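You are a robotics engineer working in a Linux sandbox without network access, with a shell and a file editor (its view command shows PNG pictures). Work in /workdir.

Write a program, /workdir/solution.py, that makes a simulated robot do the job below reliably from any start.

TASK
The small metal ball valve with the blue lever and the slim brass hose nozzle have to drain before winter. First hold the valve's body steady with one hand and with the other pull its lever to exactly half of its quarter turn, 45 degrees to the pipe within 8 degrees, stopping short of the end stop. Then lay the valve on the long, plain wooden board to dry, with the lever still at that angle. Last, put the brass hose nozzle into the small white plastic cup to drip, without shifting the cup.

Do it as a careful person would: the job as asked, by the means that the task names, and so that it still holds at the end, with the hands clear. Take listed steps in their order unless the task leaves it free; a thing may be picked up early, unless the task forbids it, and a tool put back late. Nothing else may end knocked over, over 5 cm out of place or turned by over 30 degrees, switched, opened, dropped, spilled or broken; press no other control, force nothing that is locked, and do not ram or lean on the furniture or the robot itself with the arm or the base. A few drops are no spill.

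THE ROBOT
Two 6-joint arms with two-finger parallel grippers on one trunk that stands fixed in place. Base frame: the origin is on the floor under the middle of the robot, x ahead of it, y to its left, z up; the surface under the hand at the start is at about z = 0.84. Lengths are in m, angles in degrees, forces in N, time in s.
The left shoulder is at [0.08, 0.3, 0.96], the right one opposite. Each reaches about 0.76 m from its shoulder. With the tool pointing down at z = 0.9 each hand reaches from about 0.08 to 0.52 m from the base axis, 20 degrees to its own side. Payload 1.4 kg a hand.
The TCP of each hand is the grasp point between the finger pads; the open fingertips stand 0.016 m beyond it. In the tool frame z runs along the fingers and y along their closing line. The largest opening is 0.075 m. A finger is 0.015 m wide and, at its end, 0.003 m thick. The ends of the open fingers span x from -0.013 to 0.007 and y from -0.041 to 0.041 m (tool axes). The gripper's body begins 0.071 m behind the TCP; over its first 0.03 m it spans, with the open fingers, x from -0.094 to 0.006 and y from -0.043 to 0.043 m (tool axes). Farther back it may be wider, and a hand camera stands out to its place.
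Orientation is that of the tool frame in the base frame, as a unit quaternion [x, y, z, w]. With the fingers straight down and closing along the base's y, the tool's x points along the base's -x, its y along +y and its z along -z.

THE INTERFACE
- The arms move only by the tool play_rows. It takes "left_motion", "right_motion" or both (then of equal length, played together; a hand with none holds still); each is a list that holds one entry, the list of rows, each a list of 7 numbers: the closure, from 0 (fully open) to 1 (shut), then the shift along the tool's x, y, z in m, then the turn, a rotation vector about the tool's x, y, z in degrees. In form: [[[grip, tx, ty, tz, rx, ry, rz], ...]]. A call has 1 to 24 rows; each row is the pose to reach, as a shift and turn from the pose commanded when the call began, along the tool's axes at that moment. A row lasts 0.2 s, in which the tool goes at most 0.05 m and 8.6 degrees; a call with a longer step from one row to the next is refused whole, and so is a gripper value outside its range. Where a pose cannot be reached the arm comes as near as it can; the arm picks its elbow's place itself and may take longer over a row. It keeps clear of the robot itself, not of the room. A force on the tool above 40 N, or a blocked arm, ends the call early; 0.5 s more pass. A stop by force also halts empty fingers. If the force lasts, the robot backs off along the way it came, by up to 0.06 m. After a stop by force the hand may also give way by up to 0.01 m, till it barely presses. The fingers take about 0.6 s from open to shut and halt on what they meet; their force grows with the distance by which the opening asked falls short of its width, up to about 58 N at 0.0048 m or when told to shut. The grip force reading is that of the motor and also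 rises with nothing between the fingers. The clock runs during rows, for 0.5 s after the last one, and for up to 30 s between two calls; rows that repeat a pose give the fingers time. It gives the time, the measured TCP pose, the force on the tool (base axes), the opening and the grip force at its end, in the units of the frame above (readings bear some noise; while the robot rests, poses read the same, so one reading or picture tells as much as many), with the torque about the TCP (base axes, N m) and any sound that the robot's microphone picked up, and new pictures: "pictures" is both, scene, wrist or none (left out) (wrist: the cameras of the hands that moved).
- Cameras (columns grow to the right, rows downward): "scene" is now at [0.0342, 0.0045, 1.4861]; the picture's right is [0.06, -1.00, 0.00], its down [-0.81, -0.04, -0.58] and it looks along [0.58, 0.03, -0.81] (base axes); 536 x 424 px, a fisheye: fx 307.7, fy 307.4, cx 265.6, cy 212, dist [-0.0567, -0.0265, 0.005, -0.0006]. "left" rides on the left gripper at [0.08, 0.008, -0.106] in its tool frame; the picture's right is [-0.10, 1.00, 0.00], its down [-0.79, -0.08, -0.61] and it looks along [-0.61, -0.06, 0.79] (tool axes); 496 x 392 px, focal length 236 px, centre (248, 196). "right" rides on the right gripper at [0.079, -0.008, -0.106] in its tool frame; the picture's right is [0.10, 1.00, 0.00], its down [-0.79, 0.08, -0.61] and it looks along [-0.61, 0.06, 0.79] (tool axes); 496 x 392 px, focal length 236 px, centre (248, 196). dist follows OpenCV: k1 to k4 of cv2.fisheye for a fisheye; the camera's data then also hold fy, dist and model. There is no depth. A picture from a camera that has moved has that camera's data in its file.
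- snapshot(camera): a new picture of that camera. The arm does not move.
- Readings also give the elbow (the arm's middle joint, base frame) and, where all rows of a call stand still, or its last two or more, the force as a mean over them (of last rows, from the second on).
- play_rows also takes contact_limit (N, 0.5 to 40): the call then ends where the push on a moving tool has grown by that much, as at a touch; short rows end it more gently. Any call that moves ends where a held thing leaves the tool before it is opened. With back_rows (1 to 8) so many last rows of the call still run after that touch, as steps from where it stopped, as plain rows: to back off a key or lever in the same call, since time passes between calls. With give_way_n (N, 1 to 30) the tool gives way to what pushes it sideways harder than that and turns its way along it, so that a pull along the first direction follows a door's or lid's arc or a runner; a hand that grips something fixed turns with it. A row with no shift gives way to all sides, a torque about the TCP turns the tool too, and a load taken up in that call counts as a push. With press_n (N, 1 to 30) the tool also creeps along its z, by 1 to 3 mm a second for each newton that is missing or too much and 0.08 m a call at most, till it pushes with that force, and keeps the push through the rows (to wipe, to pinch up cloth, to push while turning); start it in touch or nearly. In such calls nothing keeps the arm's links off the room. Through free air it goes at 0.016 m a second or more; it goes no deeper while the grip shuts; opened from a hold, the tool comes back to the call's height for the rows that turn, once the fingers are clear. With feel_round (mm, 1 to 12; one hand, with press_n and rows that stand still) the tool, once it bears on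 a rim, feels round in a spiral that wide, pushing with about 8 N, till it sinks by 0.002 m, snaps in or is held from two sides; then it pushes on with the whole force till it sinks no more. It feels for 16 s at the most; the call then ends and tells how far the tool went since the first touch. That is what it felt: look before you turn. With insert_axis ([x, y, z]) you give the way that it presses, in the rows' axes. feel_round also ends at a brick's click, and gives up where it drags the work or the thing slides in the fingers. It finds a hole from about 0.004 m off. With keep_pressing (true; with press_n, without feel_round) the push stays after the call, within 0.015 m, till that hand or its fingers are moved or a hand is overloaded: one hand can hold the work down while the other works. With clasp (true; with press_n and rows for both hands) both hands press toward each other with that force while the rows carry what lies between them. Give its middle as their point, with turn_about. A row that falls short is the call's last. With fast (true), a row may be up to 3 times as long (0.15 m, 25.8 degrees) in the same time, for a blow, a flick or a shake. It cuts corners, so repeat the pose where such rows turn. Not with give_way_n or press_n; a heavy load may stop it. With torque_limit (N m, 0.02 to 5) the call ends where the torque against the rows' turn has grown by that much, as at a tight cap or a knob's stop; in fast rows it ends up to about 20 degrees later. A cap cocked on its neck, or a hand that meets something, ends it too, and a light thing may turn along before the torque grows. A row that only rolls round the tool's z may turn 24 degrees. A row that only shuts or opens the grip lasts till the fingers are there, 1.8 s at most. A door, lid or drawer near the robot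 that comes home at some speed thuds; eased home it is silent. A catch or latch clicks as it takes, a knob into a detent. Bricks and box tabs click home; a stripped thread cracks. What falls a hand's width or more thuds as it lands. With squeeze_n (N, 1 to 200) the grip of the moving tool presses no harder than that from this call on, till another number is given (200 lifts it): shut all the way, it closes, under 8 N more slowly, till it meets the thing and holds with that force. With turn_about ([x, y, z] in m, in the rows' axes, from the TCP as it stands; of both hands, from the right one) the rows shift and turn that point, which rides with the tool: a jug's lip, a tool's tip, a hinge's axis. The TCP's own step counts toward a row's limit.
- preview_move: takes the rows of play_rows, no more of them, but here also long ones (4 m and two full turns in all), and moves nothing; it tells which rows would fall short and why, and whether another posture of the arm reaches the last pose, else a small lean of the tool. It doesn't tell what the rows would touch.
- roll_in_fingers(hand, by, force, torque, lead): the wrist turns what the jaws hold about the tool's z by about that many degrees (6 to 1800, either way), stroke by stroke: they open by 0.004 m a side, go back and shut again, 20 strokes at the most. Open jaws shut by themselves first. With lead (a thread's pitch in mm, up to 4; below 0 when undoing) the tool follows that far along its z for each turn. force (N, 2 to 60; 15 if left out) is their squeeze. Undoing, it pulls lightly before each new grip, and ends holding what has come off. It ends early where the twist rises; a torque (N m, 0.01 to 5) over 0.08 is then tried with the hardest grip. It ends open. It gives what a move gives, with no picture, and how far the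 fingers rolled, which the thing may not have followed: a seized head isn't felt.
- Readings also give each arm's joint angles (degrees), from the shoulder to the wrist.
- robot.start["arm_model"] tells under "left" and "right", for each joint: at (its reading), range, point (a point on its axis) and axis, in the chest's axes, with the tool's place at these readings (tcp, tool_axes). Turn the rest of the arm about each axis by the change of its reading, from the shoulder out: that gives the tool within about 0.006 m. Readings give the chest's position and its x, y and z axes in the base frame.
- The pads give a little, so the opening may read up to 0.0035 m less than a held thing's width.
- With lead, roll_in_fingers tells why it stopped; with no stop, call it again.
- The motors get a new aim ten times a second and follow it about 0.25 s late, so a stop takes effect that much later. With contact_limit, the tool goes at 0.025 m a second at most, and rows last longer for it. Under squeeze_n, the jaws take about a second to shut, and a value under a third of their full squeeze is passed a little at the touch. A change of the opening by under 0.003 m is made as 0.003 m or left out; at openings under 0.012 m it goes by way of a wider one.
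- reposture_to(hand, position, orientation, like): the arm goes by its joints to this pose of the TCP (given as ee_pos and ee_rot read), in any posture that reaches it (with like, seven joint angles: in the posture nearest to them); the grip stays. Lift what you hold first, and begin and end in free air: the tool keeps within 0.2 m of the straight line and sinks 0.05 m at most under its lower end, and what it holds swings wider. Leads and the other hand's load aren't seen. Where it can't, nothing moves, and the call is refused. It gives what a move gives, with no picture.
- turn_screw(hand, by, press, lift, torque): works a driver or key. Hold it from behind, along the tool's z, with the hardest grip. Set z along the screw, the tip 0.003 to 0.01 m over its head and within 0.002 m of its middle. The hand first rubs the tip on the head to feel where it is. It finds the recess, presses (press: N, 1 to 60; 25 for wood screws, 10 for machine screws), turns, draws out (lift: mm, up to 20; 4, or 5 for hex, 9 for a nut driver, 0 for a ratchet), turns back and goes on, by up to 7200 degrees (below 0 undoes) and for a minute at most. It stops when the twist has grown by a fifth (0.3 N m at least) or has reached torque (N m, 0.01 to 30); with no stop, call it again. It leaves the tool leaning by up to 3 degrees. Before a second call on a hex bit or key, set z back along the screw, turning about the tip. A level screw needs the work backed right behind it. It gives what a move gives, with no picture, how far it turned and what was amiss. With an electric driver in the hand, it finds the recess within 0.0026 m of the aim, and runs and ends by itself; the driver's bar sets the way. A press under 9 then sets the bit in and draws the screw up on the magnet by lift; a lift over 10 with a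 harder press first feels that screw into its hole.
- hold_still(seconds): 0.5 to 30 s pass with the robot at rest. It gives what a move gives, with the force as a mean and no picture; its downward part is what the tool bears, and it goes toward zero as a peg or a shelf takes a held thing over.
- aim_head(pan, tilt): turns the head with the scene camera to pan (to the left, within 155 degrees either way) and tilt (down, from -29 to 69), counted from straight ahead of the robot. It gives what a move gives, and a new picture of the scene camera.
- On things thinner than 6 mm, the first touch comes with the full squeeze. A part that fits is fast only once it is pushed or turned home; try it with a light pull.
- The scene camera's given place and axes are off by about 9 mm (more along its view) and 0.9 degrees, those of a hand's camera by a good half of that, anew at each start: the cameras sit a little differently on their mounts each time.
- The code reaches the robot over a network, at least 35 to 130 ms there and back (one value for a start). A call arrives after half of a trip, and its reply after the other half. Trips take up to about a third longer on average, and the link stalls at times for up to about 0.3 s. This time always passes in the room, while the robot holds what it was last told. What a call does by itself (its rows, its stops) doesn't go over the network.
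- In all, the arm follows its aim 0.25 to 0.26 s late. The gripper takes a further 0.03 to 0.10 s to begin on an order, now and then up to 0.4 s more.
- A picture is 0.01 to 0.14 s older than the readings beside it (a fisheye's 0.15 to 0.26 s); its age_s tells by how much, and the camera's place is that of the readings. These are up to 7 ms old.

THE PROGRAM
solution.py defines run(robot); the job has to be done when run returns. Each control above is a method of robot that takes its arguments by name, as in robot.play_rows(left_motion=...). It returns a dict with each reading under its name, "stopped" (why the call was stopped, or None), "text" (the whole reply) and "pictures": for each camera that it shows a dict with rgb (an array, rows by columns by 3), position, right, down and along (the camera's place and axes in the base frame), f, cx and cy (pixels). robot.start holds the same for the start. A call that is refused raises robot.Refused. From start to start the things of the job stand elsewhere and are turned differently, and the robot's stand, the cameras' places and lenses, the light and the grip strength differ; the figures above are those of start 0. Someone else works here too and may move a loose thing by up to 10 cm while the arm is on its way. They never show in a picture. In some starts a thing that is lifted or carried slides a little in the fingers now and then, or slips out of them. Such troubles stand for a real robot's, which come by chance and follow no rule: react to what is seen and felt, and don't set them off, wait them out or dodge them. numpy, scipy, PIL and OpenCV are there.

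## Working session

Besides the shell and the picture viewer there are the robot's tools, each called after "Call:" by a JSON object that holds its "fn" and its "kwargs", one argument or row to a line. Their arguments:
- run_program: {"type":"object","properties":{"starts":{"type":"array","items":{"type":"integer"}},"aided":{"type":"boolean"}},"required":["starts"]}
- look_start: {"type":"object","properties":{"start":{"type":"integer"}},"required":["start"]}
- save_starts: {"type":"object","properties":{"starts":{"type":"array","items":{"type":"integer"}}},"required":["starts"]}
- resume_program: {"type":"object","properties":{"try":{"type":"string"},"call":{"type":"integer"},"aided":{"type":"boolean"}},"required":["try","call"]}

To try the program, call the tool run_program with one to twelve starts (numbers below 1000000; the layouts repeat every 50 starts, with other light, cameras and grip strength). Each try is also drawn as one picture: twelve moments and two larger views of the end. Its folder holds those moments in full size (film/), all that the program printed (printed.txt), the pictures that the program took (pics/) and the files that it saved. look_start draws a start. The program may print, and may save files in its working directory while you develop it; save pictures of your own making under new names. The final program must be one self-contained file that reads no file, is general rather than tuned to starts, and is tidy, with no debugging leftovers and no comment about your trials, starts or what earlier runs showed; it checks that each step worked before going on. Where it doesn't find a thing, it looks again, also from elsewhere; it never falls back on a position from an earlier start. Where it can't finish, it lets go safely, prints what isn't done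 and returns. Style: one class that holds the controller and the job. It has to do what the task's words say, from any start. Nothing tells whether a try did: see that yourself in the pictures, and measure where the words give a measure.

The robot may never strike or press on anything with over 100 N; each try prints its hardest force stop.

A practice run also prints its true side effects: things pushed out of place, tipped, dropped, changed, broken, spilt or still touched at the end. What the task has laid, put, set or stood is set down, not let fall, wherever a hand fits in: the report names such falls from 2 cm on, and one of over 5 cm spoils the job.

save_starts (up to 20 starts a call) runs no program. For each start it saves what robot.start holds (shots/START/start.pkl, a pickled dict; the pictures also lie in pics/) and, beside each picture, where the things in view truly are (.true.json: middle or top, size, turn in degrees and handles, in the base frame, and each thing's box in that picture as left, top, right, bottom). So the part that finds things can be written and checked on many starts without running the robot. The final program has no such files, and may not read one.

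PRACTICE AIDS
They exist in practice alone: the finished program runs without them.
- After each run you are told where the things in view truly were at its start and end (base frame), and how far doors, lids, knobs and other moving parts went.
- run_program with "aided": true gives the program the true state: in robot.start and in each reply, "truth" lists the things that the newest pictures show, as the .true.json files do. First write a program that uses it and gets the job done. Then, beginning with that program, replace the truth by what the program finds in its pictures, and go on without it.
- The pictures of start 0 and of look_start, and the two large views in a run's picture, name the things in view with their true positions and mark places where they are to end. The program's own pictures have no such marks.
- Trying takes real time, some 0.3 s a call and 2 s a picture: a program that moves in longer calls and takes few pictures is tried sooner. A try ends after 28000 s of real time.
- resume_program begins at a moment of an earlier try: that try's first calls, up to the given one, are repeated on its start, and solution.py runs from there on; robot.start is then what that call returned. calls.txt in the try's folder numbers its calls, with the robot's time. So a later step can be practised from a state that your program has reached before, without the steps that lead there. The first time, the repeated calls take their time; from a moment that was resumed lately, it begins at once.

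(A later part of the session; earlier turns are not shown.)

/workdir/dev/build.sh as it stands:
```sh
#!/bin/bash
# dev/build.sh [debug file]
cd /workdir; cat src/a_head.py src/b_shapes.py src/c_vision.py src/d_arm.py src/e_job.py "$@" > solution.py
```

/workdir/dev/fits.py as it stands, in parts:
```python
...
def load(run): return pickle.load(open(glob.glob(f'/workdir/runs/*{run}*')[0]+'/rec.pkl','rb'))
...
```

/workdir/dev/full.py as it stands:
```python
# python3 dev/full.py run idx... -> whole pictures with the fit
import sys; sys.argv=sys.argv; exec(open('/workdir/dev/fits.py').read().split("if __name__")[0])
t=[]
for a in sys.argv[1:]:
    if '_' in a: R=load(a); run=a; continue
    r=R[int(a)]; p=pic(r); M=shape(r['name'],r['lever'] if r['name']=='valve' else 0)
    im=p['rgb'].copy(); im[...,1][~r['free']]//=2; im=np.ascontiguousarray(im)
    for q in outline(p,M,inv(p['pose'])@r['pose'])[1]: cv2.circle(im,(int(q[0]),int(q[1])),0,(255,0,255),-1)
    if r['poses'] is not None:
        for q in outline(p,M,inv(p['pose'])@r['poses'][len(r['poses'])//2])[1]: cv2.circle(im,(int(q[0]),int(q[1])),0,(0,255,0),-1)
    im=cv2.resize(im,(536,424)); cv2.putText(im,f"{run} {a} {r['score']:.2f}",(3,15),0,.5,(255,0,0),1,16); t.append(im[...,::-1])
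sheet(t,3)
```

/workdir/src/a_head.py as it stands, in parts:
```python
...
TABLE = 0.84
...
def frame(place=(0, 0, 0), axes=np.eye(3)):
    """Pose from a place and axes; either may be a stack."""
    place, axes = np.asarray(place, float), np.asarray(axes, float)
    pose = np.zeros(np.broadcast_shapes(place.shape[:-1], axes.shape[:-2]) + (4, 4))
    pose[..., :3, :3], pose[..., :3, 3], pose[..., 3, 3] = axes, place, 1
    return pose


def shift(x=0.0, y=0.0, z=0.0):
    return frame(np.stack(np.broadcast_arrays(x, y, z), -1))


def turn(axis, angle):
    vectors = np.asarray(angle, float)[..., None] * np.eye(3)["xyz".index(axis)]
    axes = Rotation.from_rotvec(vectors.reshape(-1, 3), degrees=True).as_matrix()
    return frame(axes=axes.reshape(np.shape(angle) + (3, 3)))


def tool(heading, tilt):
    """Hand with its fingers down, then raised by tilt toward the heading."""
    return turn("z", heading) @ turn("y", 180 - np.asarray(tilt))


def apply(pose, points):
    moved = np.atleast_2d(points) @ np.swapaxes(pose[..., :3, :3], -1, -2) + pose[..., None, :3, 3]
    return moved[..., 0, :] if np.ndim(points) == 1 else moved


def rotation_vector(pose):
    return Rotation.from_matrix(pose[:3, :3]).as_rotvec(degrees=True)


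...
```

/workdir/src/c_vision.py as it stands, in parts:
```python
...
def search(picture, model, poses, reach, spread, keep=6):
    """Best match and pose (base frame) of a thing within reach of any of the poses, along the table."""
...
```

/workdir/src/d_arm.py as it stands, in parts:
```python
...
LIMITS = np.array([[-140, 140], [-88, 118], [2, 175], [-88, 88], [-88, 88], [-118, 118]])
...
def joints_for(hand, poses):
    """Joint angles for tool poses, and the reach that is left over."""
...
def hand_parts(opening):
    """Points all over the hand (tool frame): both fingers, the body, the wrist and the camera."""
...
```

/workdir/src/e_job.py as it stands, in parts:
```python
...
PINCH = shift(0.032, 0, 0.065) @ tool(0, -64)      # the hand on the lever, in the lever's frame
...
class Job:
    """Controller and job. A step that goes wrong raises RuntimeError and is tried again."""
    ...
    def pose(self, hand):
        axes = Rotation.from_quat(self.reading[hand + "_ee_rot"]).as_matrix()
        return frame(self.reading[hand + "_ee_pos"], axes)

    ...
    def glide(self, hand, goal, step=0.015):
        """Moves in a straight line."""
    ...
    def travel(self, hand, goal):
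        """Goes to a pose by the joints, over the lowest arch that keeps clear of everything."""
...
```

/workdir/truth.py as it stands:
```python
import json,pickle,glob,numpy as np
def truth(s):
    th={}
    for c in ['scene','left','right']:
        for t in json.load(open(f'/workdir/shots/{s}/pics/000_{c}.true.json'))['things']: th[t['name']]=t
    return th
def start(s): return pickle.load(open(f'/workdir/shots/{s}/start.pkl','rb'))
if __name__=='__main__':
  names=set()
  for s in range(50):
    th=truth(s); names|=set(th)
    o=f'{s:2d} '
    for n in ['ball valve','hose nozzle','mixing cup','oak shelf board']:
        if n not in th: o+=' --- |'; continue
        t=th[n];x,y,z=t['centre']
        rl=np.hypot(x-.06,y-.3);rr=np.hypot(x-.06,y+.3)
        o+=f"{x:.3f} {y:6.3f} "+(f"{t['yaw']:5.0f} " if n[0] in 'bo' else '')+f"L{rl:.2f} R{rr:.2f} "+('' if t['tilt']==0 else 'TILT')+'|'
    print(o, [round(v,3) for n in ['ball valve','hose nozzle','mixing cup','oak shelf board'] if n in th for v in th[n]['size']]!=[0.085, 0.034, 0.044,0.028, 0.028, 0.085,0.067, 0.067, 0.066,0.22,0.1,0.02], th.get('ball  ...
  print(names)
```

View /workdir/pics/m.png

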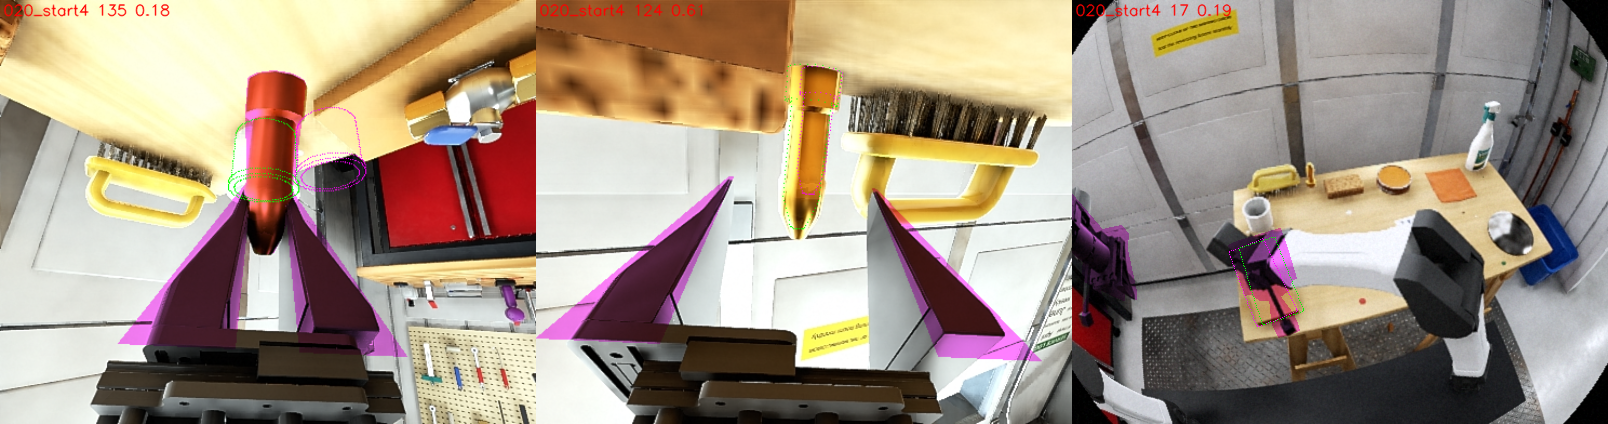

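```bash
cd /workdir; awk '!/^ *\. \[/' runs/020_start7/log.txt | uniq | cut -c1-150 | awk '/> drain_nozzle/{exit} 1' | grep -v "settle\|TRUE ball valve (" ; python3 dev/full.py 020_start7 2 31 36 39 41 020_start1 26
```

```text
   TRUE ball valve lever 0.0
   TRUE oak shelf board ([0.442, 0.145, 0.85], 94.0, 0)
   TRUE hose nozzle ([0.577, 0.022, 0.882], 159.0, 0)
   TRUE mixing cup ([0.572, 0.205, 0.873], -4.0, 0)
travel l [400 220 1010|160 10 180] miss [-1, 2, -6] clear 146 #1
~ left hand out of reach, approached as far as the arm can: row 6 (row 6: joint 4 at its end (1 is at the shoulder); short by 0.008 m and 2.0 degrees)
travel l [400 170 1010|155 0 180] miss [17, -9, 6] clear 159 #3
travel l [330 360 1030|180 10 180] miss [1, -2, -1] clear 171 #5
travel r [400 -220 1010|-160 10 -180] miss [1, -1, -7] clear 146 #6
~ right hand out of reach, approached as far as the arm can: row 6 (row 6: joint 4 at its end (1 is at the shoulder); short by 0.008 m and 2.0 degrees
travel r [400 -170 1010|-155 0 -180] miss [28, 13, 4] clear 156 #8
travel r [330 -360 1030|180 10 180] miss [-12, -3, 11] clear 182 #10
mount [-2.  -1.9  3.8] [-4.8 -1.   4.2]
> drain_valve t=14 #10
  > survey board valve nozzle cup t=14 #10
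    fit0 board 0.47 [449 127 841|95 0 0] d [19, -33, 1]
    fit1 valve 0.52 [598 -82 840|-147 0 0] d [8, -2, 0]
    fit2 nozzle 0.63 [585 19 840|0 0 0] d [-5, 19, 0]
    fit3 cup 0.69 [581 204 840|0 0 0] d [-9, -36, 0]
  board[449 127 840|95 0 0] valve[598 -82 840|-147 0 0] nozzle[585 19 840|0 0 0] cup[581 204 840|0 0 0]
  > pick valve t=15 #12
    choose_grasp <valve right c3.00 o75 - [31 0 21|0 40 180]>
    > view right valve 33.472 t=15 #12
      travel r [540 -121 985|-147 28 180] miss [0, -3, 8] clear 88 #13
      fit4 valve 0.61 [607 -64 848|-144 3 5] d [7, 19, -4]
    head_error [-0.007, -0.019, -0.0] [605 -64 840|-144 0 0]
    choose_grasp <valve right c3.00 o75 - [31 0 21|0 40 180]>
    > take <valve right c3.00 o75 - [31 0 21|0 40 180]> t=23 #14
      travel r [551 -103 918|-144 40 -180] miss [0, 0, -12] clear 22 #15
      fit5 valve 0.44 [595 -67 858|-144 5 2] d [-13, -4, 18]
      fit6 valve 0.49 [594 -66 861|-144 7 4] d [-2, 1, 3]
      fit7 valve 0.47 [591 -67 858|-143 6 4] d [-3, 0, -2]
      grip r 0.0256
      fit8 valve 0.41 [579 -70 874|-141 -1 1] d [-1, 1, 12]
      hold [31 0 20|-3 43 179] 0.0256
  = choose_spot [450 -150 840|-80 0 0]
  travel r [456 -180 923|-83 43 179] miss [8, 0, 4] clear 66 #26
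  fit9 valve 0.43 [459 -150 906|-83 -1 0] d [2, 1, 13]
  hold [32 0 20|2 43 -178] 0.0256
  > set_down [450 -150 840|-80 0 0] t=62 #29
    > lower [455 -182 879|-78 43 -178] t=62 #29
    grip r 0.0308
    grip r 0.0496
  > survey valve t=77 #42
    travel r [330 -360 1030|180 10 180] miss [3, 0, 3] clear 175 #43
    fit10 valve 0.52 [463 -141 840|-83 0 0] d [33, 19, 0]
  board[456 145 840|95 0 0] nozzle[592 38 840|0 0 0] cup[588 223 840|0 0 0] valve[463 -141 840|-83 0 0]
  > pick valve t=84 #45
    choose_grasp <valve right c0.46 o75 D [-31 0 21|-165 24 -180]>
    > view right valve -68.082 t=84 #45
      travel r [399 -114 985|157 20 -180] miss [-2, -3, 2] clear 84 #46
      fit11 valve 0.59 [469 -144 847|-80 -1 3] d [4, -3, -5]
    head_error [-0.007, -0.019, -0.0] [467 -144 840|-80 0 0]
    choose_grasp <valve right c0.37 o75 D [-31 0 21|-165 28 -180]>
    > take <valve right c0.37 o75 D [-31 0 21|-165 28 -180]> t=88 #47
      travel r [451 -90 925|115 28 180] miss [2, 1, 2] clear 27 #48
      fit12 valve 0.60 [458 -145 843|-79 1 3] d [-10, -2, 3]
      fit13 valve 0.58 [456 -146 846|-79 1 2] d [-2, 0, 2]
      fit14 valve 0.57 [453 -145 846|-79 1 3] d [-2, 0, 0]
      grip r 0.0256
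      fit15 valve 0.52 [461 -144 885|-63 -3 1] d [-1, 2, 14]
      hold [-29 0 21|179 26 -180] 0.0256
  > set_lever t=100 #59
    = choose_posture [557 120 920|128 -14 -66]
    ~ right hand out of reach, approached as far as the arm can: row 14 (row 14: joint 4 at its end (1 is at the shoulder); short by 0.015 m and 3.0 d
    travel r [561 84 921|-27 24 -105] miss [51, -66, 42] clear 18 #62
       TRUE hose nozzle ([0.527, 0.068, 0.85], -52.0, 98)
    travel l [413 144 992|-110 -14 -114] miss [1, 1, 5] clear 104 #65
    fit16 valve 0.48 [571 111 884|127 -11 -62] d [14, -9, -35]
    lever 4
    > pull_lever [573 112 881|126 -15 -66] 0 3 t=123 #68
      fit17 valve 0.60 [572 111 879|126 -18 -63] d [0, 0, -1]
      fit18 valve 0.51 [570 111 881|125 -18 -62] d [-2, 0, 2]
         TRUE ball valve lever 0.2
      grip l 0.0139
         TRUE ball valve lever 42.5
      grip l 0.0336
    = pull_lever [570 111 881|125 -18 -62]
    fit19 valve 0.60 [575 106 873|123 -17 -59] d [6, -4, -8]
    lever 40
    > pull_lever [572 106 875|125 -19 -58] 0.003 8 t=144 #86
      fit20 valve 0.48 [572 108 874|122 -20 -56] d [0, 2, 0]
      fit21 valve 0.37 [574 114 867|127 -22 -54] d [4, 5, -6]
         TRUE ball valve lever 42.6
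      grip l 0.0137
      ~ left hand out of reach, approached as far as the arm can: row 5 (row 5: joint 4 at its end (1 is at the shoulder); short by 0.004 m and 3.0 de
         TRUE ball valve lever 51.8
      grip l 0.0336
      ~ left hand out of reach, approached as far as the arm can: row 2 (row 2: joint 4 at its end (1 is at the shoulder); short by 0.014 m and 0.0 de
    = pull_lever [574 114 867|127 -22 -54]
       TRUE ball valve lever 42.4
    fit22 valve 0.61 [570 112 873|125 -17 -57] d [-6, -1, 5]
    lever 41
    > pull_lever [565 113 877|127 -19 -57] -0.003 12 t=162 #102
      fit23 valve 0.51 [564 114 879|127 -20 -57] d [-2, 1, 2]
      fit24 valve 0.40 [567 117 874|128 -21 -58] d [4, 2, -5]
         TRUE ball valve lever 42.5
      grip l 0.0137
      ~ left hand out of reach, approached as far as the arm can: row 6 (row 6: joint 4 at its end (1 is at the shoulder); short by 0.004 m and 4.0 de
         TRUE ball valve lever 53.2
         TRUE hose nozzle ([0.527, 0.067, 0.85], -51.0, 98)
      grip l 0.0336
      ~ left hand out of reach, approached as far as the arm can: row 2 (row 2: joint 4 at its end (1 is at the shoulder); short by 0.015 m and 0.0 de
    = pull_lever [567 117 874|128 -21 -58]
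       TRUE ball valve lever 51.0
    fit25 valve 0.59 [566 112 881|128 -20 -58] d [-2, -6, 7]
    lever 48
    travel l [330 360 1030|180 10 180] miss [-3, -1, 1] clear 174 #118
  > lay_valve t=186 #118
    = choose_rest [460 95 860|55 0 0]
    travel r [443 72 932|-126 26 -180] miss [2, -4, 0] clear 51 #119
    fit26 valve 0.41 [460 91 909|56 3 0] d [-1, 1, 10]
    hold [-29 0 21|178 28 -180] 0.0256
    > confirm board t=193 #122
      fit27 board 0.54 [455 161 839|94 0 0] d [-1, 16, -1]
      fit28 board 0.54 [455 161 839|94 0 0] d [25, 1, -1]
    > set_down [460 95 860|55 0 0] t=193 #123
      > lower [444 71 887|-127 28 -180] t=193 #123
      grip r 0.0308
      grip r 0.0498
    fit29 valve 0.51 [470 98 876|52 -2 -2] d [0, 5, 4]
```

View /workdir/pics/m.png

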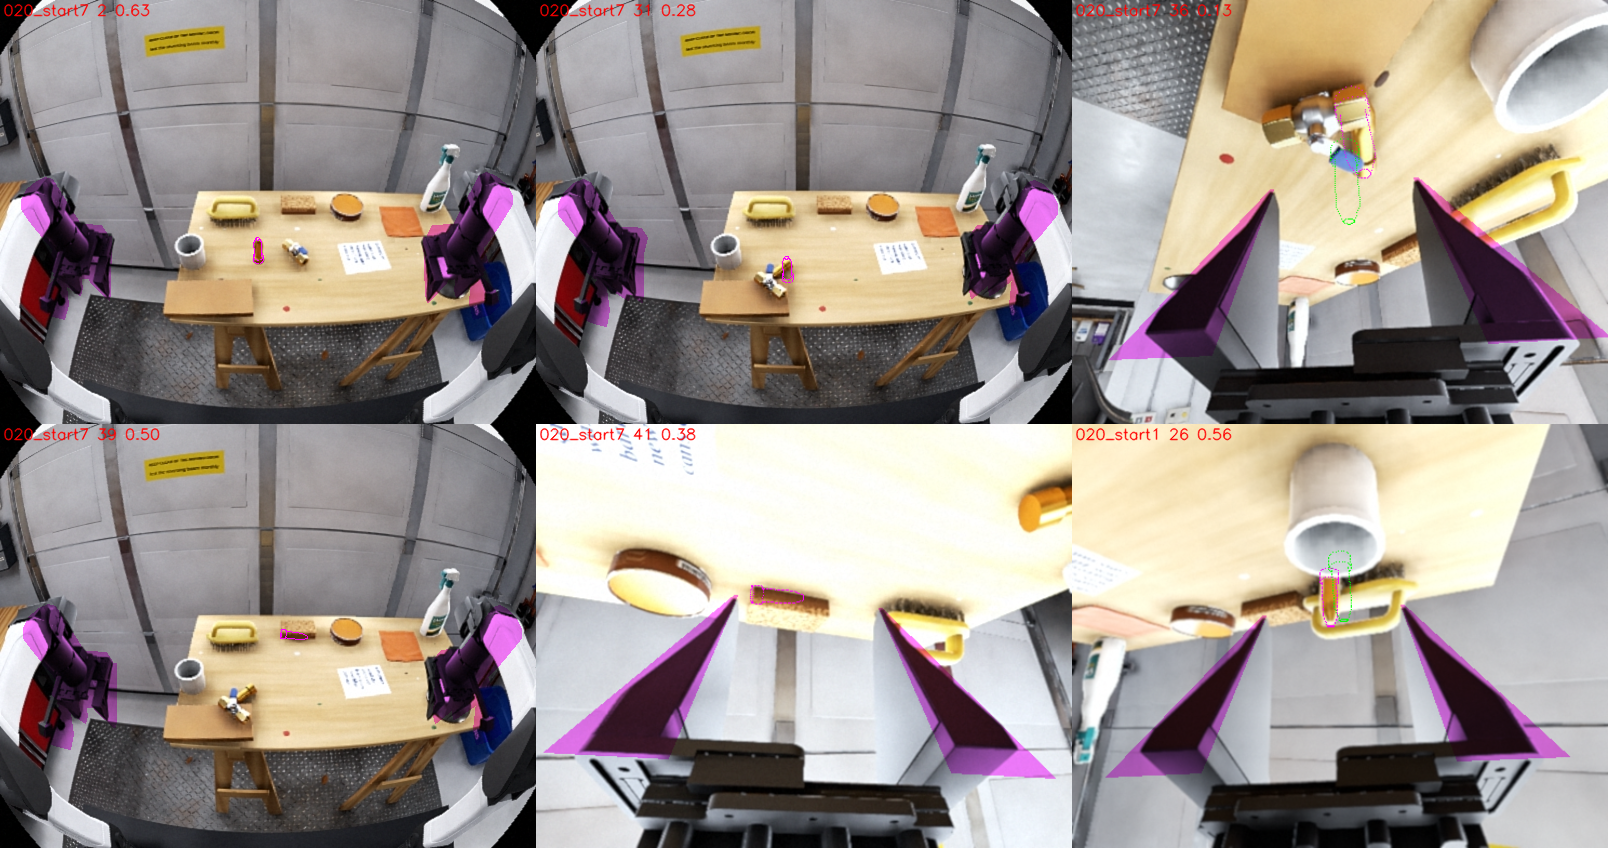

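```bash
cd /workdir; sed -n '58,66p' runs/020_start7/calls.txt | cut -c1-400; sed -n '168,173p' runs/020_start7/calls.txt | cut -c1-400; grep -c "~ " runs/020*/log.txt; grep -h "~ " runs/020*/log.txt | sed 's/.*(row [0-9]*: //' | cut -c1-32 | sort | uniq -c; grep -n "travel" runs/020*/log.txt | python3 -c "
import sys,re,numpy as np
for l in sys.stdin:
    m=re.search(r'miss (\[.*?\])',l); v=np.array(eval(m[1]))
    if np.linalg.norm(v)>22: print(re.sub(' +',' ',l)[5:140].strip())
"
```

```text
58 99.8 s play_rows
59 99.9 s snapshot
60 103.9 s play_rows
61 109.2 s play_rows
62 111.8 s play_rows
63 114.6 s play_rows
64 120.0 s play_rows
65 120.8 s play_rows
66 122.2 s play_rows
168 267.6 s hold_still
169 269.0 s play_rows
170 271.2 s play_rows
171 272.7 s play_rows
172 274.7 s play_rows
173 275.8 s aim_head
runs/020_start0/log.txt:6
runs/020_start1/log.txt:10
runs/020_start4/log.txt:18
runs/020_start5/log.txt:3
runs/020_start7/log.txt:13
runs/020_start9/log.txt:24
      1       ~ STOP stopped in row 3 (l
      1       ~ STOP stopped in row 6 (r
      1       ~ STOP stopped in row 7 (l
      1     ~ STOP stopped in row 4 (rig
      1   ~ heard: thud
     21 joint 4 at its end (1 is at the 
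     20 joint 6 at its end (1 is at the 
     13 the arm can't take that pose fro
     15 the arm is stretched; short by 0
020_start0/log.txt:70: travel r [419 -336 907|-100 45 -179] miss [198, 166, 1] clear 44 #41
020_start7/log.txt:12:travel r [400 -170 1010|-155 0 -180] miss [28, 13, 4] clear 156 #8
020_start7/log.txt:103: travel r [561 84 921|-27 24 -105] miss [51, -66, 42] clear 18 #62
020_start7/log.txt:279: travel r [330 -360 1030|180 10 180] miss [208, 202, 106] clear 278 #171
020_start7/log.txt:284: travel r [330 -360 1030|180 10 180] miss [196, 83, 154] clear 325 #172
020_start7/log.txt:305: travel r [330 -360 1030|180 10 180] miss [205, 88, 156] clear 327 #183
020_start7/log.txt:351: travel r [330 -360 1030|180 10 180] miss [207, 118, 138] clear 310 #204
020_start7/log.txt:375: travel r [330 -360 1030|180 10 180] miss [183, 6, 188] clear 355 #215Traceback (most recent call last):
  File "<string>", line 4, in <module>
    m=re.search(r'miss (\[.*?\])',l); v=np.array(eval(m[1]))
                                                      ~^^^
TypeError: 'NoneType' object is not subscriptable
```

```bash
cd /workdir; python3 - <<'E'
import pickle
s=pickle.load(open('shots/0/start.pkl','rb'))
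print(s.keys()); print(s['arm_model']['right'])
E
grep -l reposture dev/*.py dev/src_v1/*.py; cat dev/p1.py
```

```text
dict_keys(['stopped', 'text', 't', 'left_ee_pos', 'left_ee_rot', 'left_wrist_force', 'left_moment', 'left_gripper_width', 'left_gripper_force', 'left_joint angles', 'left_elbow', 'right_ee_pos', 'right_ee_rot', 'right_wrist_force', 'right_moment', 'right_gripper_width', 'right_gripper_force', 'right_joint angles', 'right_elbow', 'chest position', 'chest axes', 'head pan, tilt', 'pictures', 'arm_model'])
{'at': [-0.27, 26.76, 0.0, 93.3, 59.68, 90.47, -0.26], 'range': [[-148.0, 173.0], [-88.0, 118.0], [0.0, 0.0], [2.0, 175.0], [-88.0, 88.0], [2.0, 178.0], [-118.0, 118.0]], 'point': [[0.06, -0.3, -0.0409], [0.08, -0.3001, 0.0], [0.08, -0.3001, 0.0], [0.1989, -0.3006, 0.2357], [0.441, -0.3018, 0.1649], [0.4808, -0.302, 0.0911], [0.4415, -0.3021, 0.0556]], 'axis': [[0.0, 0.0, 1.0], [0.0047, 1.0, 0.0], [0.0, 0.0, 0.0], [0.0047, 1.0, 0.0], [0.0047, 1.0, 0.0], [-1.0, 0.0047, -0.0046], [0.0046, -0.0082, -1.0]], 'slides': [False, False, False, False, False, False, False], 'tcp': [0.3981, -0.3031, -0.0755], 'tool_axes': [[-1.0, 0.0002, -0.0046], [0.0002, 1.0, -0.0082], [0.0046, -0.0082, -1.0]]}
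import sys,time; sys.path.insert(0,'/workdir')
from truth import *
for f in ('a_head','b_shapes','c_vision','d_arm','e_job'): exec(open(f'/workdir/src/{f}.py').read())
N={'valve':'ball valve','nozzle':'hose nozzle','cup':'mixing cup','board':'oak shelf board'}
class R: pass
def job(s):
    r=R(); r.start=start(s); j=Job(r); th=truth(s)
    j.things={k:shift(*th[n]['centre'][:2],.84)@turn('z',th[n]['yaw'] if k in('valve','board') else 0) for k,n in N.items()}
    j.overview=prepare(r.start['pictures']['scene']); j.reading=dict(r.start); return j
def desc(j,o):
    g=j.things[o.name]@o.pose; z=g[:3,2]
    return f"{o.cost:.1f} {o.hand[0]} {'D' if o.direct else '-'} h{bearing(z):.0f} t{np.degrees(np.arccos(-z[2])):.0f} o{o.opening*1000:.0f} cl{j.clearance(o.hand,g,o.opening,(o.name,))*1000:.0f}"
def hold(j,o):
    j.reading[o.hand+'_ee_pos']=(j.things[o.name]@o.pose)[:3,3]; j.reading[o.hand+'_gripper_width']=.025; j.load=o; del j.things[o.name]
def plan(j,name):
    out=''
    for k in range(4):
        o=j.choose_grasp(name,j.things[name]); out+=desc(j,o); hold(j,o)
        if o.direct: break
        sp=j.choose_spot(); j.things[name]=j.grounded(name,sp); j.load=None; out+=f" >{sp[0,3]:.2f},{sp[1,3]:.2f}> "
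    if name=='valve' and o.direct:
        H=j.choose_posture(); out+=f" H{H[:3,3].round(2).tolist()}{Rotation.from_matrix(H[:3,:3]).as_euler('ZYX',degrees=True).round().astype(int).tolist()}".replace(', ',',')
        j.things['valve']=j.choose_rest(); j.entry_costs.clear()
    elif o.direct: out+=f" e{j.choose_entry(o.hand,o.hold)[0]:.1f}"
    j.load=None
    return out
if __name__=='__main__':
  for s in map(int,sys.argv[1:]):
    j=job(s); t0=time.time(); out=f'{s:2d} '+plan(j,'valve')+' | '; keep=dict(j.things); out+=plan(j,'nozzle')+f' {time.time()-t0:.0f}s'
    t0=time.time(); j.things=keep; j.things['nozzle']=keep['nozzle']@turn('z',s*77)@fallen('nozzle',0)[0]
    print(out,'\n     lying:',plan(j,'nozzle'),f'{time.time()-t0:.0f}s',flush=True)
```

```bash
cd /workdir; sed -n '277,286p' runs/020_start7/log.txt | cut -c1-260; sed -n '66,75p' runs/020_start0/log.txt | cut -c1-260;  grep -h "STOP" runs/020*/log.txt | cut -c1-250; grep -n -B3 -A3 "can't take" runs/020_start1/log.txt | cut -c1-220 | head -50
```

```text
  grip r 0.0747
  ~ right hand out of reach, approached as far as the arm can: row 5 (row 5: the arm can't take that pose from this posture; short by 0.011 m and 1.0 degr
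  travel r [330 -360 1030|180 10 180] miss [208, 202, 106] clear 278 #171
> drain_nozzle t=273 #171
  > nozzle_in_cup t=273 #171
    > survey cup t=273 #171
      ~ right hand out of reach, approached as far as the arm can: row 7 (row 7: joint 4 at its end (1 is at the shoulder); short by 0.027 m and 3.0 degrees)
      travel r [330 -360 1030|180 10 180] miss [196, 83, 154] clear 325 #172
      fit47 cup 0.70 [588 223 840|0 0 0] d [-2, -17, 0]
    board[456 145 840|95 0 0] nozzle[822 -135 856|-85 82 -180] cup[588 223 840|0 0 0] valve[468 98 860|52 0 0]
      hold [37 0 20|0 45 -179] 0.0257
  = choose_spot [425 -300 840|-100 0 0]
  ~ right hand out of reach, approached as far as the arm can: row 2 (row 2: the arm can't take that pose from this posture; short by 0.005 m and 0.0 degr
     TRUE ball valve ([0.634, -0.14, 0.909], -119.0, 2)
  travel r [419 -336 907|-100 45 -179] miss [198, 166, 1] clear 44 #41
     TRUE ball valve ([0.632, -0.14, 0.903], -119.0, 3)
  fit17 valve 0.46 [630 -141 882|-119 -7 -5] d [0, 0, 14]
  hold [36 0 20|0 45 -179] 0.0257
     TRUE ball valve ([0.433, -0.299, 0.892], -98.0, 6)
     TRUE ball valve ([0.428, -0.298, 0.896], -98.0, 6)
      ~ STOP stopped in row 6 (right hand): the held thing left the tool; the commanded pose is now the measured one
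      ~ STOP stopped in row 7 (left hand): the held thing left the tool; the commanded pose is now the measured one
      ~ STOP stopped in row 3 (left hand): the held thing left the tool; the commanded pose is now the measured one
    ~ STOP stopped in row 4 (right hand): the held thing left the tool; the commanded pose is now the measured one
80-         TRUE ball valve ([0.511, -0.075, 0.945], 108.0, 78)
81-         TRUE ball valve lever 47.2
82-      grip l 0.0139
83:      ~ left hand out of reach, approached as far as the arm can: row 5 (row 5: the arm can't take that pose from this posture; short by 0.003 m and 3.0 degre
84-         TRUE ball valve ([0.513, -0.077, 0.944], 107.0, 77)
85-         TRUE ball valve lever 55.5
86-         TRUE ball valve ([0.513, -0.077, 0.944], 107.0, 78)
87-      grip l 0.0338
88:      ~ left hand out of reach, approached as far as the arm can: row 3 (row 3: the arm can't take that pose from this posture; short by 0.007 m and 0.0 degre
89-    = pull_lever [537 -66 927|108 -14 -69]
90-    settle l [435 -23 977|-131 -12 -112] miss [1, 1, 3] clear 81 #64
91-    fit15 valve 0.50 [535 -68 939|114 -14 -77] d [-2, -5, 9]
92-    lever 56
93-    > pull_lever [545 -71 936|110 -12 -79] -0.003 1 t=89 #65
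94:      ~ left hand out of reach, approached as far as the arm can: row 11 (row 11: the arm can't take that pose from this posture; short by 0.004 m and 2.0 deg
95:      ~ left hand out of reach, approached as far as the arm can: row 1 (row 1: the arm can't take that pose from this posture; short by 0.01 m and 4.0 degree
96:      ~ left hand out of reach, approached as far as the arm can: row 1 (row 1: the arm can't take that pose from this posture; short by 0.006 m and 3.0 degre
97:      ~ left hand out of reach, approached as far as the arm can: row 1 (row 1: the arm can't take that pose from this posture; short by 0.006 m and 3.0 degre
98-      settle l [468 -70 1026|-148 13 -158] miss [-2, 5, -4] clear 139 #69
99:      ~ left hand out of reach, approached as far as the arm can: row 1 (row 1: the arm can't take that pose from this posture; short by 0.009 m and 3.0 degre
100:      ~ left hand out of reach, approached as far as the arm can: row 1 (row 1: the arm can't take that pose from this posture; short by 0.008 m and 2.0 degre
101-      settle l [479 -76 999|-148 13 -158] miss [0, 0, 2] clear 121 #73
102-      fit16 valve 0.52 [535 -72 938|103 -8 -79] d [-11, 2, 2]
103-         TRUE ball valve ([0.513, -0.077, 0.943], 107.0, 78)
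```

```bash
cd /workdir; cat > dev/e9.py <<'E'

def run(robot):
    j=Job(robot)
    def rep(hand,T,like=True):
        a=joints_for(hand,T)[0]; t=j.reading['t']
        k=dict(like=[a[0],a[1],0,a[2],a[3],a[4]+90,a[5]]) if like else {}
        try:
            j.reading=robot.reposture_to(hand=hand,position=T[:3,3].tolist(),orientation=Rotation.from_matrix(T[:3,:3]).as_quat().tolist(),**k)
        except robot.Refused as e: print('refused',e); return
        m=inv(T)@j.pose(hand)
        print('dt %.1f'%(j.reading['t']-t),'want',a.round(),'got',np.round(j.reading[hand+'_joint angles']),'miss',((j.pose(hand)-T)[:3,3]*1000).round(),rotation_vector(m).round(1),j.reading['stopped'],'|',j.reading['text'].split('\n')[0][:200])
    rep('right',shift(.4,-.22,1.01)@tool(20,10))
    rep('right',shift(.4,-.22,1.01)@tool(20,10))
    rep('right',shift(.4,-.22,1.02)@tool(20,10))
    rep('right',shift(.58,-.137,.985)@tool(17,36))
    rep('right',shift(.561,.084,1.0)@frame(axes=Rotation.from_euler('ZYX',[-27,24,-105],degrees=True).as_matrix()))
    rep('right',shift(.68,-.2,1.0)@tool(10,50))
    for k in range(2):
        j.glide('right',shift(x=.03)@j.pose('right')); print(np.round(j.reading['right_joint angles']),j.reading['text'].split('\n')[0][:200])
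    j.travel('right',shift(.33,-.36,1.03)@tool(0,10)); print(np.round(j.reading['right_joint angles']),j.reading['text'].split('\n')[0][:200])
    rep('right',shift(.33,-.36,1.03)@tool(0,10))
    rep('left',shift(.45,.1,1.0)@tool(-60,30))
    print(j.reading['text'])
E
dev/build.sh dev/e9.py
```

```text
(no output)
```

Call:
{"fn": "run_program", "kwargs": {
  "starts": [7],
  "aided": true
}}

```text
start 7: the program ran to its end; ended at 14 s after 11 calls; force stops 0; side effects: none; picture: runs/021_start7/film.png
truly, at the start (base frame, m): ball valve middle [0.59, -0.078, 0.862], turned -145.0 degrees; ball valve lever middle [0.578, -0.087, 0.888], turned to 0.0 degrees (shut 90.0, open 0.0); oak shelf board middle [0.442, 0.145, 0.85], turned 94.0 degrees; hose nozzle middle [0.577, 0.022, 0.882], turned 159.0 degrees; mixing cup middle [0.572, 0.205, 0.873], turned -4.0 degrees; chore list middle [0.585, -0.28, 0.84], its own corners [[0.634, -0.206, 0.84], [0.524, -0.215, 0.84], [0.536, -0.355, 0.84], [0.646, -0.345, 0.84]], 100% lying open; trailer hubcap middle [0.49, -0.55, 0.853], turned -90.0 degrees; wheel cloth middle [0.727, -0.447, 0.843], its own corners [[0.796, -0.522, 0.844], [0.799, -0.383, 0.843], [0.661, -0.375, 0.845], [0.658, -0.514, 0.843]], 100% lying open; tin of paste wax middle [0.78, -0.26, 0.853], turned 90.0 degrees; waxing brush middle [0.741, 0.107, 0.882], turned 90.0 degrees; sanding block middle [0.79, -0.1, 0.855], turned 90.0 degrees
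truly, at the end (base frame, m): ball valve middle [0.59, -0.078, 0.862], turned -145.0 degrees; ball valve lever middle [0.578, -0.087, 0.888], turned to 0.0 degrees (shut 90.0, open 0.0); oak shelf board middle [0.442, 0.145, 0.85], turned 94.0 degrees; hose nozzle middle [0.548, 0.088, 0.85], turned -149.0 degrees; mixing cup middle [0.572, 0.205, 0.873], turned -4.0 degrees; trailer hubcap middle [0.49, -0.55, 0.853], turned -90.0 degrees; waxing brush middle [0.741, 0.107, 0.882], turned 90.0 degrees; chore list middle [0.585, -0.28, 0.84], its own corners [[0.634, -0.206, 0.84], [0.524, -0.215, 0.84], [0.536, -0.355, 0.84], [0.646, -0.345, 0.84]], 100% lying open; sanding block middle [0.79, -0.1, 0.855], turned 90.0 degrees; wheel cloth middle [0.727, -0.447, 0.843], its own corners [[0.796, -0.522, 0.844], [0.799, -0.383, 0.843], [0.661, -0.375, 0.845], [0.658, -0.514, 0.843]], 100% lying open
truly, parts that move: ball valve lever turns from 90 (shut) to 0 (open) degrees: 0 at the start, 0 to 0 on the way, 0 at the end; spray bottle trigger turns from 0 (shut) to 20 (open) degrees: -0 at the start, -0 to -0 on the way, -0 at the end
dt 1.0 want [14. 18. 76. 76.  1. -6.] got [14. 18.  0. 76. 76. 89. -6.] miss [ 1. -0. -0.] [ 0.3 -0.2  0.4] None | t: 1.0
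dt 0.7 want [14. 18. 76. 76.  1. -6.] got [14. 18.  0. 76. 76. 89. -6.] miss [1. 0. 0.] [ 0.2 -0.2  0.1] None | t: 1.7
dt 0.8 want [14. 19. 73. 79.  1. -6.] got [14. 18.  0. 73. 78. 89. -6.] miss [-1.  0.  0.] [ 0.2 -0.2 -0. ] None | t: 2.5
dt 1.0 want [17. 40. 53. 50. -0.  0.] got [17. 40.  0. 54. 50. 90.  0.] miss [-2. -2. -4.] [-0.1  0.8 -0.1] None | t: 3.5
dt 1.3 want [ 32.  36.  90. -19.  36. -76.] got [ 32.  37.   0.  90. -19.  54. -76.] miss [ 2.  0. -6.] [-0.3  0.6  0.5] None | t: 4.8
dt 1.3 want [ 9. 52. 36. 42.  1. -1.] got [ 9. 52.  0. 36. 41. 89. -1.] miss [ 1. -1.  9.] [ 0.  -1.3 -0.2] None | t: 6.1
[ 9. 63.  0. 17. 52. 89. -1.] t: 7.1
[ 9. 66.  0. 14. 53. 89. -1.] t: 7.8
[-12.   1.   0.  91.  76.  87. -12.] t: 11.8
dt 0.8 want [-12.   2.  90.  78.   2. -12.] got [-12.   2.   0.  91.  78.  88. -12.] miss [-2.  1. -0.] [-0.2 -0.4  0. ] None | t: 12.6
dt 1.0 want [-24.  22.  75.  58. -17.  33.] got [ 24.  23.   0.  76.  58.  73. -32.] miss [-0. -2. -6.] [ 0.5  0.4 -0. ] None | t: 13.6
t: 13.6
left_ee_pos: [0.4498, 0.0985, 0.9941]
left_ee_rot: [0.484, 0.837, -0.131, 0.219]
left_wrist_force: [-4.3, 0.9, -3.1]
left_moment: [-0.05, -0.07, -0.03]
left_gripper_width: 0.075
left_gripper_force: 0.2
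left_joint angles: [23.9, 22.7, 0.0, 75.5, 57.5, 72.7, -32.5]
left_elbow: [0.1719, 0.2512, 1.204]
right_ee_pos: [0.3283, -0.3595, 1.03]
right_ee_rot: [0.0, 0.996, 0.002, 0.091]
right_wrist_force: [-2.6, 0.5, -2.3]
right_moment: [0.02, -0.04, 0.0]
right_gripper_width: 0.075
right_gripper_force: 0.0
right_joint angles: [-12.0, 1.6, 0.0, 90.6, 77.5, 87.6, -11.9]
right_elbow: [0.0871, -0.3059, 1.2239]
chest position: [0.0, -0.0001, 0.9599]
chest axes: [[1.0, 0.0, 0.0], [0.0, 1.0, 0.0], [0.0, 0.0, 1.0]]
head pan, tilt: [4.8, 49.0]
```

```bash
cd /workdir; cat > dev/j1.py <<'E'
import sys; sys.argv=sys.argv[:1]
exec(open('/workdir/dev/p1.py').read())
def P(s):
    v=np.array(s.replace('|',' ').split(),float); return frame(v[:3]/1000,Rotation.from_euler('ZYX',v[3:],degrees=True).as_matrix())
for h,s in [('left','468 -70 1026|-148 13 -158'),('left','479 -76 999|-148 13 -158'),('left','435 -23 977|-131 -12 -112'),('right','561 84 921|-27 24 -105'),('right','461 -144 900|115 28 180'),('left','400 170 1010|155 0 180'),('right','499 10 910|-34 28 -105'),('left','454 44 937|-128 -23 -113')]:
    a,sp=joints_for(h,P(s)); print(h,s,a.round(),round(sp,3))
for name,V in (('s1','537 -66 927|108 -14 -69'),('s7','572 106 875|125 -19 -58'),('s4','514 37 900|108 -10 -59')):
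    for ang in (0,25,45,55):
        a,sp=joints_for('left',P(V)@turn('z',-ang)@PINCH); print(name,ang,a.round(),round(sp,3))
E
python3 dev/j1.py; grep -h "choose_posture\|hold \[" runs/020_start1/log.txt | head -4;  grep -h "choose_posture\|hold \[\|lever " runs/020_start9/log.txt | grep -v TRUE| head -20
```

```text
left 468 -70 1026|-148 13 -158 [-39.  56.  14.  85.   4. -68.] -0.015
left 479 -76 999|-148 13 -158 [-39.  60.  14.  82.   4. -68.] -0.011
left 435 -23 977|-131 -12 -112 [-31.  14. 129. -31. -13. -97.] 0.242
right 561 84 921|-27 24 -105 [ 32.  44.  96. -33.  36. -76.] 0.126
right 461 -144 900|115 28 180 [ 26.  37.  73.  71. -28.  92.] 0.067
left 400 170 1010|155 0 180 [-21.  33.  54.  92.   0.   4.] 0.032
right 499 10 910|-34 28 -105 [ 29.  31. 125. -50.  33. -70.] 0.223
left 454 44 937|-128 -23 -113 [ -19.   20.  136.  -42.  -26. -104.] 0.267
s1 0 [-33.  26. 118. -31. -12. -98.] 0.198
s1 25 [-33.  29.  88.  18. -12. -82.] 0.105
s1 45 [-35.  49.  42.  62.  -7. -72.] 0.016
s1 55 [-36.  63.  14.  84.  -3. -68.] -0.028
s7 0 [ -16.   21.  127.  -27.  -11. -104.] 0.232
s7 25 [-15.  27.  97.  21. -14. -87.] 0.129
s7 45 [-16.  45.  58.  60. -11. -75.] 0.037
s7 55 [-17.  67.  14.  91.  -8. -71.] -0.007
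s4 0 [ -19.   19.  135.  -39.  -27. -102.] 0.263
s4 25 [-19.  20. 107.  13. -27. -80.] 0.163
s4 45 [-22.  32.  76.  50. -20. -66.] 0.074
s4 55 [-23.  43.  55.  68. -16. -61.] 0.033
      hold [-31 0 23|180 40 -178] 0.0257
    = choose_posture [531 -68 945|106 -6 -77]
    hold [-30 0 22|-178 41 -178] 0.0257
      hold [-33 -1 17|-179 46 -176] 0.0257
  > set_lever t=47 #30
    = choose_posture [534 -48 949|115 -5 -82]
      hold [-39 10 23|-124 26 -105] 0.0257
  > set_lever t=96 #52
    = choose_posture [458 119 1023|100 4 -57]
    lever 2
    > pull_lever [455 115 1009|119 11 -53] 0 3 t=114 #58
    = pull_lever [453 116 1015|118 13 -54]
    lever 44
    hold [-33 9 23|-138 23 -113] 0.0257
      hold [-2 0 65|177 50 178] 0.0165
    hold [-1 1 65|-178 50 -176] 0.0162
    hold [-1 1 65|-178 50 -176] 0.0162
```

```bash
cd /workdir; cat > dev/j2.py <<'E'
import sys; sys.argv=sys.argv[:1]
exec(open('/workdir/dev/p1.py').read())
from scipy.optimize import differential_evolution as de
def room(hand,moves):
    a,sp=joints_for(hand,moves); r=np.minimum(a-LIMITS[:,0],LIMITS[:,1]-a); r[...,[3,5]]*=np.cos(np.radians(a[...,4:5]))
    return np.minimum(r.min(-1),sp*1000/3).min(-1)
cloud=np.vstack(hand_parts(.03))
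for pt in (-64,-55,-72):
  PI=shift(0.032,0,0.065)@tool(0,pt)
  left=np.array([*(turn('z',-a)@PI for a in (0,25,50)),PI@shift(z=-.06),turn('z',-45)@PI@shift(z=-.055)])
  for tilt in (20,30,40,50):
   for zmax in (.92,1.05):
    hold=inv(shift(-.031,0,.021)@tool(0,tilt))
    def f(d):
        d=d.T; P=frame(d[:,:3],Rotation.from_euler('ZYX',d[:,3:],degrees=True).as_matrix())
        low=np.minimum(apply(P[:,None]@left,cloud)[...,2].min((1,2)),apply(P@inv(hold),cloud)[...,2].min(1))-TABLE
        return -np.minimum.reduce([room('left',P[:,None]@left),room('right',(P@inv(hold))[:,None]),low*1000-10])
    r=de(f,[(.42,.6),(-.15,.2),(.88,zmax),(50,150),(-45,45),(-180,180)],vectorized=True,updating='deferred',seed=1,maxiter=150,popsize=15,polish=False)
    d=r.x; P=frame(d[:3],Rotation.from_euler('ZYX',d[3:],degrees=True).as_matrix())
    print(pt,tilt,'m%.0f'%-r.fun,d[:3].round(2),d[3:].round(),'R',joints_for('right',P@inv(hold))[0].round(),'L0',joints_for('left',P@left[0])[0].round(),'L50',joints_for('left',P@left[2])[0].round(),flush=True)
E
time python3 dev/j2.py
```

```text
-64 20 m30 [0.49 0.1  0.92] [ 97. -15. -73.] R [ 51.  36. 120. -55. -20. -66.] L0 [ -5.  11. 138. -28. -46. -75.] L50 [-20.  20.  87.  52. -12. -43.]
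-64 20 m34 [0.54 0.2  0.95] [112. -18. -82.] R [ 50.  52.  92. -53.  -7. -70.] L0 [  7.   9. 136. -28. -44. -69.] L50 [ -9.  17.  88.  48.  -6. -42.]
-64 30 m28 [0.47 0.16 0.92] [102. -14. -71.] R [ 53.  40. 113. -54.  -6. -67.] L0 [  5.   6. 143. -25. -52. -73.] L50 [-10.  14.  95.  52. -16. -40.]
-64 30 m32 [0.53 0.2  0.98] [115. -16. -83.] R [ 46.  48.  95. -55.  10. -72.] L0 [  5.   3. 138. -28. -41. -74.] L50 [-10.  14.  85.  51.  -5. -45.]
-64 40 m26 [0.48 0.18 0.92] [103. -12. -69.] R [ 49.  41. 112. -54.   8. -68.] L0 [  8.   7. 143. -26. -54. -75.] L50 [ -7.  15.  94.  53. -19. -39.]
-64 40 m30 [0.53 0.2  1.02] [119. -12. -85.] R [ 41.  45.  94. -54.  28. -75.] L0 [  4.  -3. 139. -29. -37. -79.] L50 [-10.  11.  83.  53.  -4. -49.]
-64 50 m23 [0.5  0.15 0.92] [ 98. -10. -69.] R [ 44.  40. 115. -59.  17. -69.] L0 [  4.  15. 136. -27. -57. -76.] L50 [ -9.  22.  85.  55. -22. -36.]
-64 50 m28 [0.52 0.19 1.05] [120. -10. -86.] R [ 38.  43.  90. -50.  42. -76.] L0 [  3.  -8. 139. -28. -36. -82.] L50 [-11.   8.  80.  55.  -5. -51.]
-55 20 m33 [0.49 0.17 0.92] [ 97. -15. -70.] R [ 57.  44. 100. -40. -24. -63.] L0 [  6.   5. 140. -19. -47. -69.] L50 [-10.  13.  96.  47. -11. -36.]
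-55 20 m37 [0.53 0.19 0.95] [103. -19. -79.] R [ 53.  51.  91. -49. -18. -67.] L0 [  7.   6. 134. -20. -42. -66.] L50 [-11.  13.  91.  45.  -3. -36.]
-55 30 m31 [0.46 0.11 0.92] [ 88. -13. -68.] R [ 56.  33. 122. -53. -23. -62.] L0 [ -2.   5. 140. -19. -49. -70.] L50 [-18.  13.  96.  48. -14. -36.]
-55 30 m36 [0.53 0.2  0.95] [105. -17. -77.] R [ 49.  50.  94. -51.  -2. -68.] L0 [  7.   6. 135. -22. -41. -70.] L50 [ -9.  15.  89.  46.  -5. -38.]
-55 40 m29 [0.48 0.19 0.92] [ 99. -11. -66.] R [ 52.  41. 107. -48.   2. -66.] L0 [ 10.   4. 142. -19. -50. -73.] L50 [ -5.  12.  96.  50. -16. -36.]
-55 40 m34 [0.53 0.2  0.95] [106. -16. -75.] R [ 46.  49.  96. -53.  12. -68.] L0 [  7.   6. 135. -21. -41. -73.] L50 [ -8.  16.  87.  49.  -7. -40.]
-55 50 m27 [0.44 0.17 0.92] [ 95.  -9. -64.] R [ 52.  34. 121. -56.   7. -65.] L0 [  8.  -1. 148. -18. -53. -74.] L50 [ -8.   7. 103.  50. -19. -36.]
-55 50 m31 [0.53 0.2  0.99] [110. -13. -76.] R [ 40.  45.  95. -52.  31. -70.] L0 [  5.  -2. 137. -22. -37. -79.] L50 [ -9.  12.  84.  52.  -6. -45.]
-72 20 m28 [0.48 0.14 0.92] [109. -15. -75.] R [ 51.  40. 115. -56.  -8. -69.] L0 [ -0.   9. 144. -33. -48. -77.] L50 [-14.  18.  90.  54. -15. -47.]
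-72 20 m32 [0.53 0.2  0.95] [120. -17. -84.] R [ 47.  52.  94. -56.   3. -72.] L0 [  5.   9. 138. -32. -43. -72.] L50 [ -9.  19.  85.  52.  -8. -47.]
-72 30 m25 [0.47 0.15 0.92] [110. -14. -72.] R [ 48.  39. 117. -58.   5. -69.] L0 [  2.   8. 146. -33. -50. -78.] L50 [-12.  17.  91.  55. -18. -46.]
-72 30 m30 [0.57 0.2  1.03] [128.  -8. -95.] R [ 39.  53.  82. -54.  28. -81.] L0 [  2.   8. 135. -46. -36. -78.] L50 [-11.  14.  82.  45.  -4. -53.]
-72 40 m23 [0.55 0.19 0.92] [121. -12. -75.] R [ 38.  55.  89. -49.  35. -74.] L0 [  4.  19. 138. -45. -43. -86.] L50 [ -6.  26.  81.  51. -17. -52.]
-72 40 m28 [0.55 0.2  1.01] [128. -10. -87.] R [ 37.  51.  84. -51.  41. -77.] L0 [  2.   4. 139. -40. -35. -82.] L50 [ -9.  15.  80.  52.  -7. -55.]
-72 50 m22 [0.55 0.14 0.92] [117. -10. -75.] R [ 31.  52.  96. -55.  48. -74.] L0 [ -3.  23. 135. -50. -41. -89.] L50 [-12.  29.  78.  50. -18. -53.]
-72 50 m25 [0.54 0.2  1.02] [125.  -9. -85.] R [ 35.  52.  81. -48.  50. -76.] L0 [  3.   3. 137. -37. -39. -84.] L50 [ -8.  16.  77.  56. -11. -53.]
real	0m6.692s
user	0m5.079s
sys	0m1.756s
```

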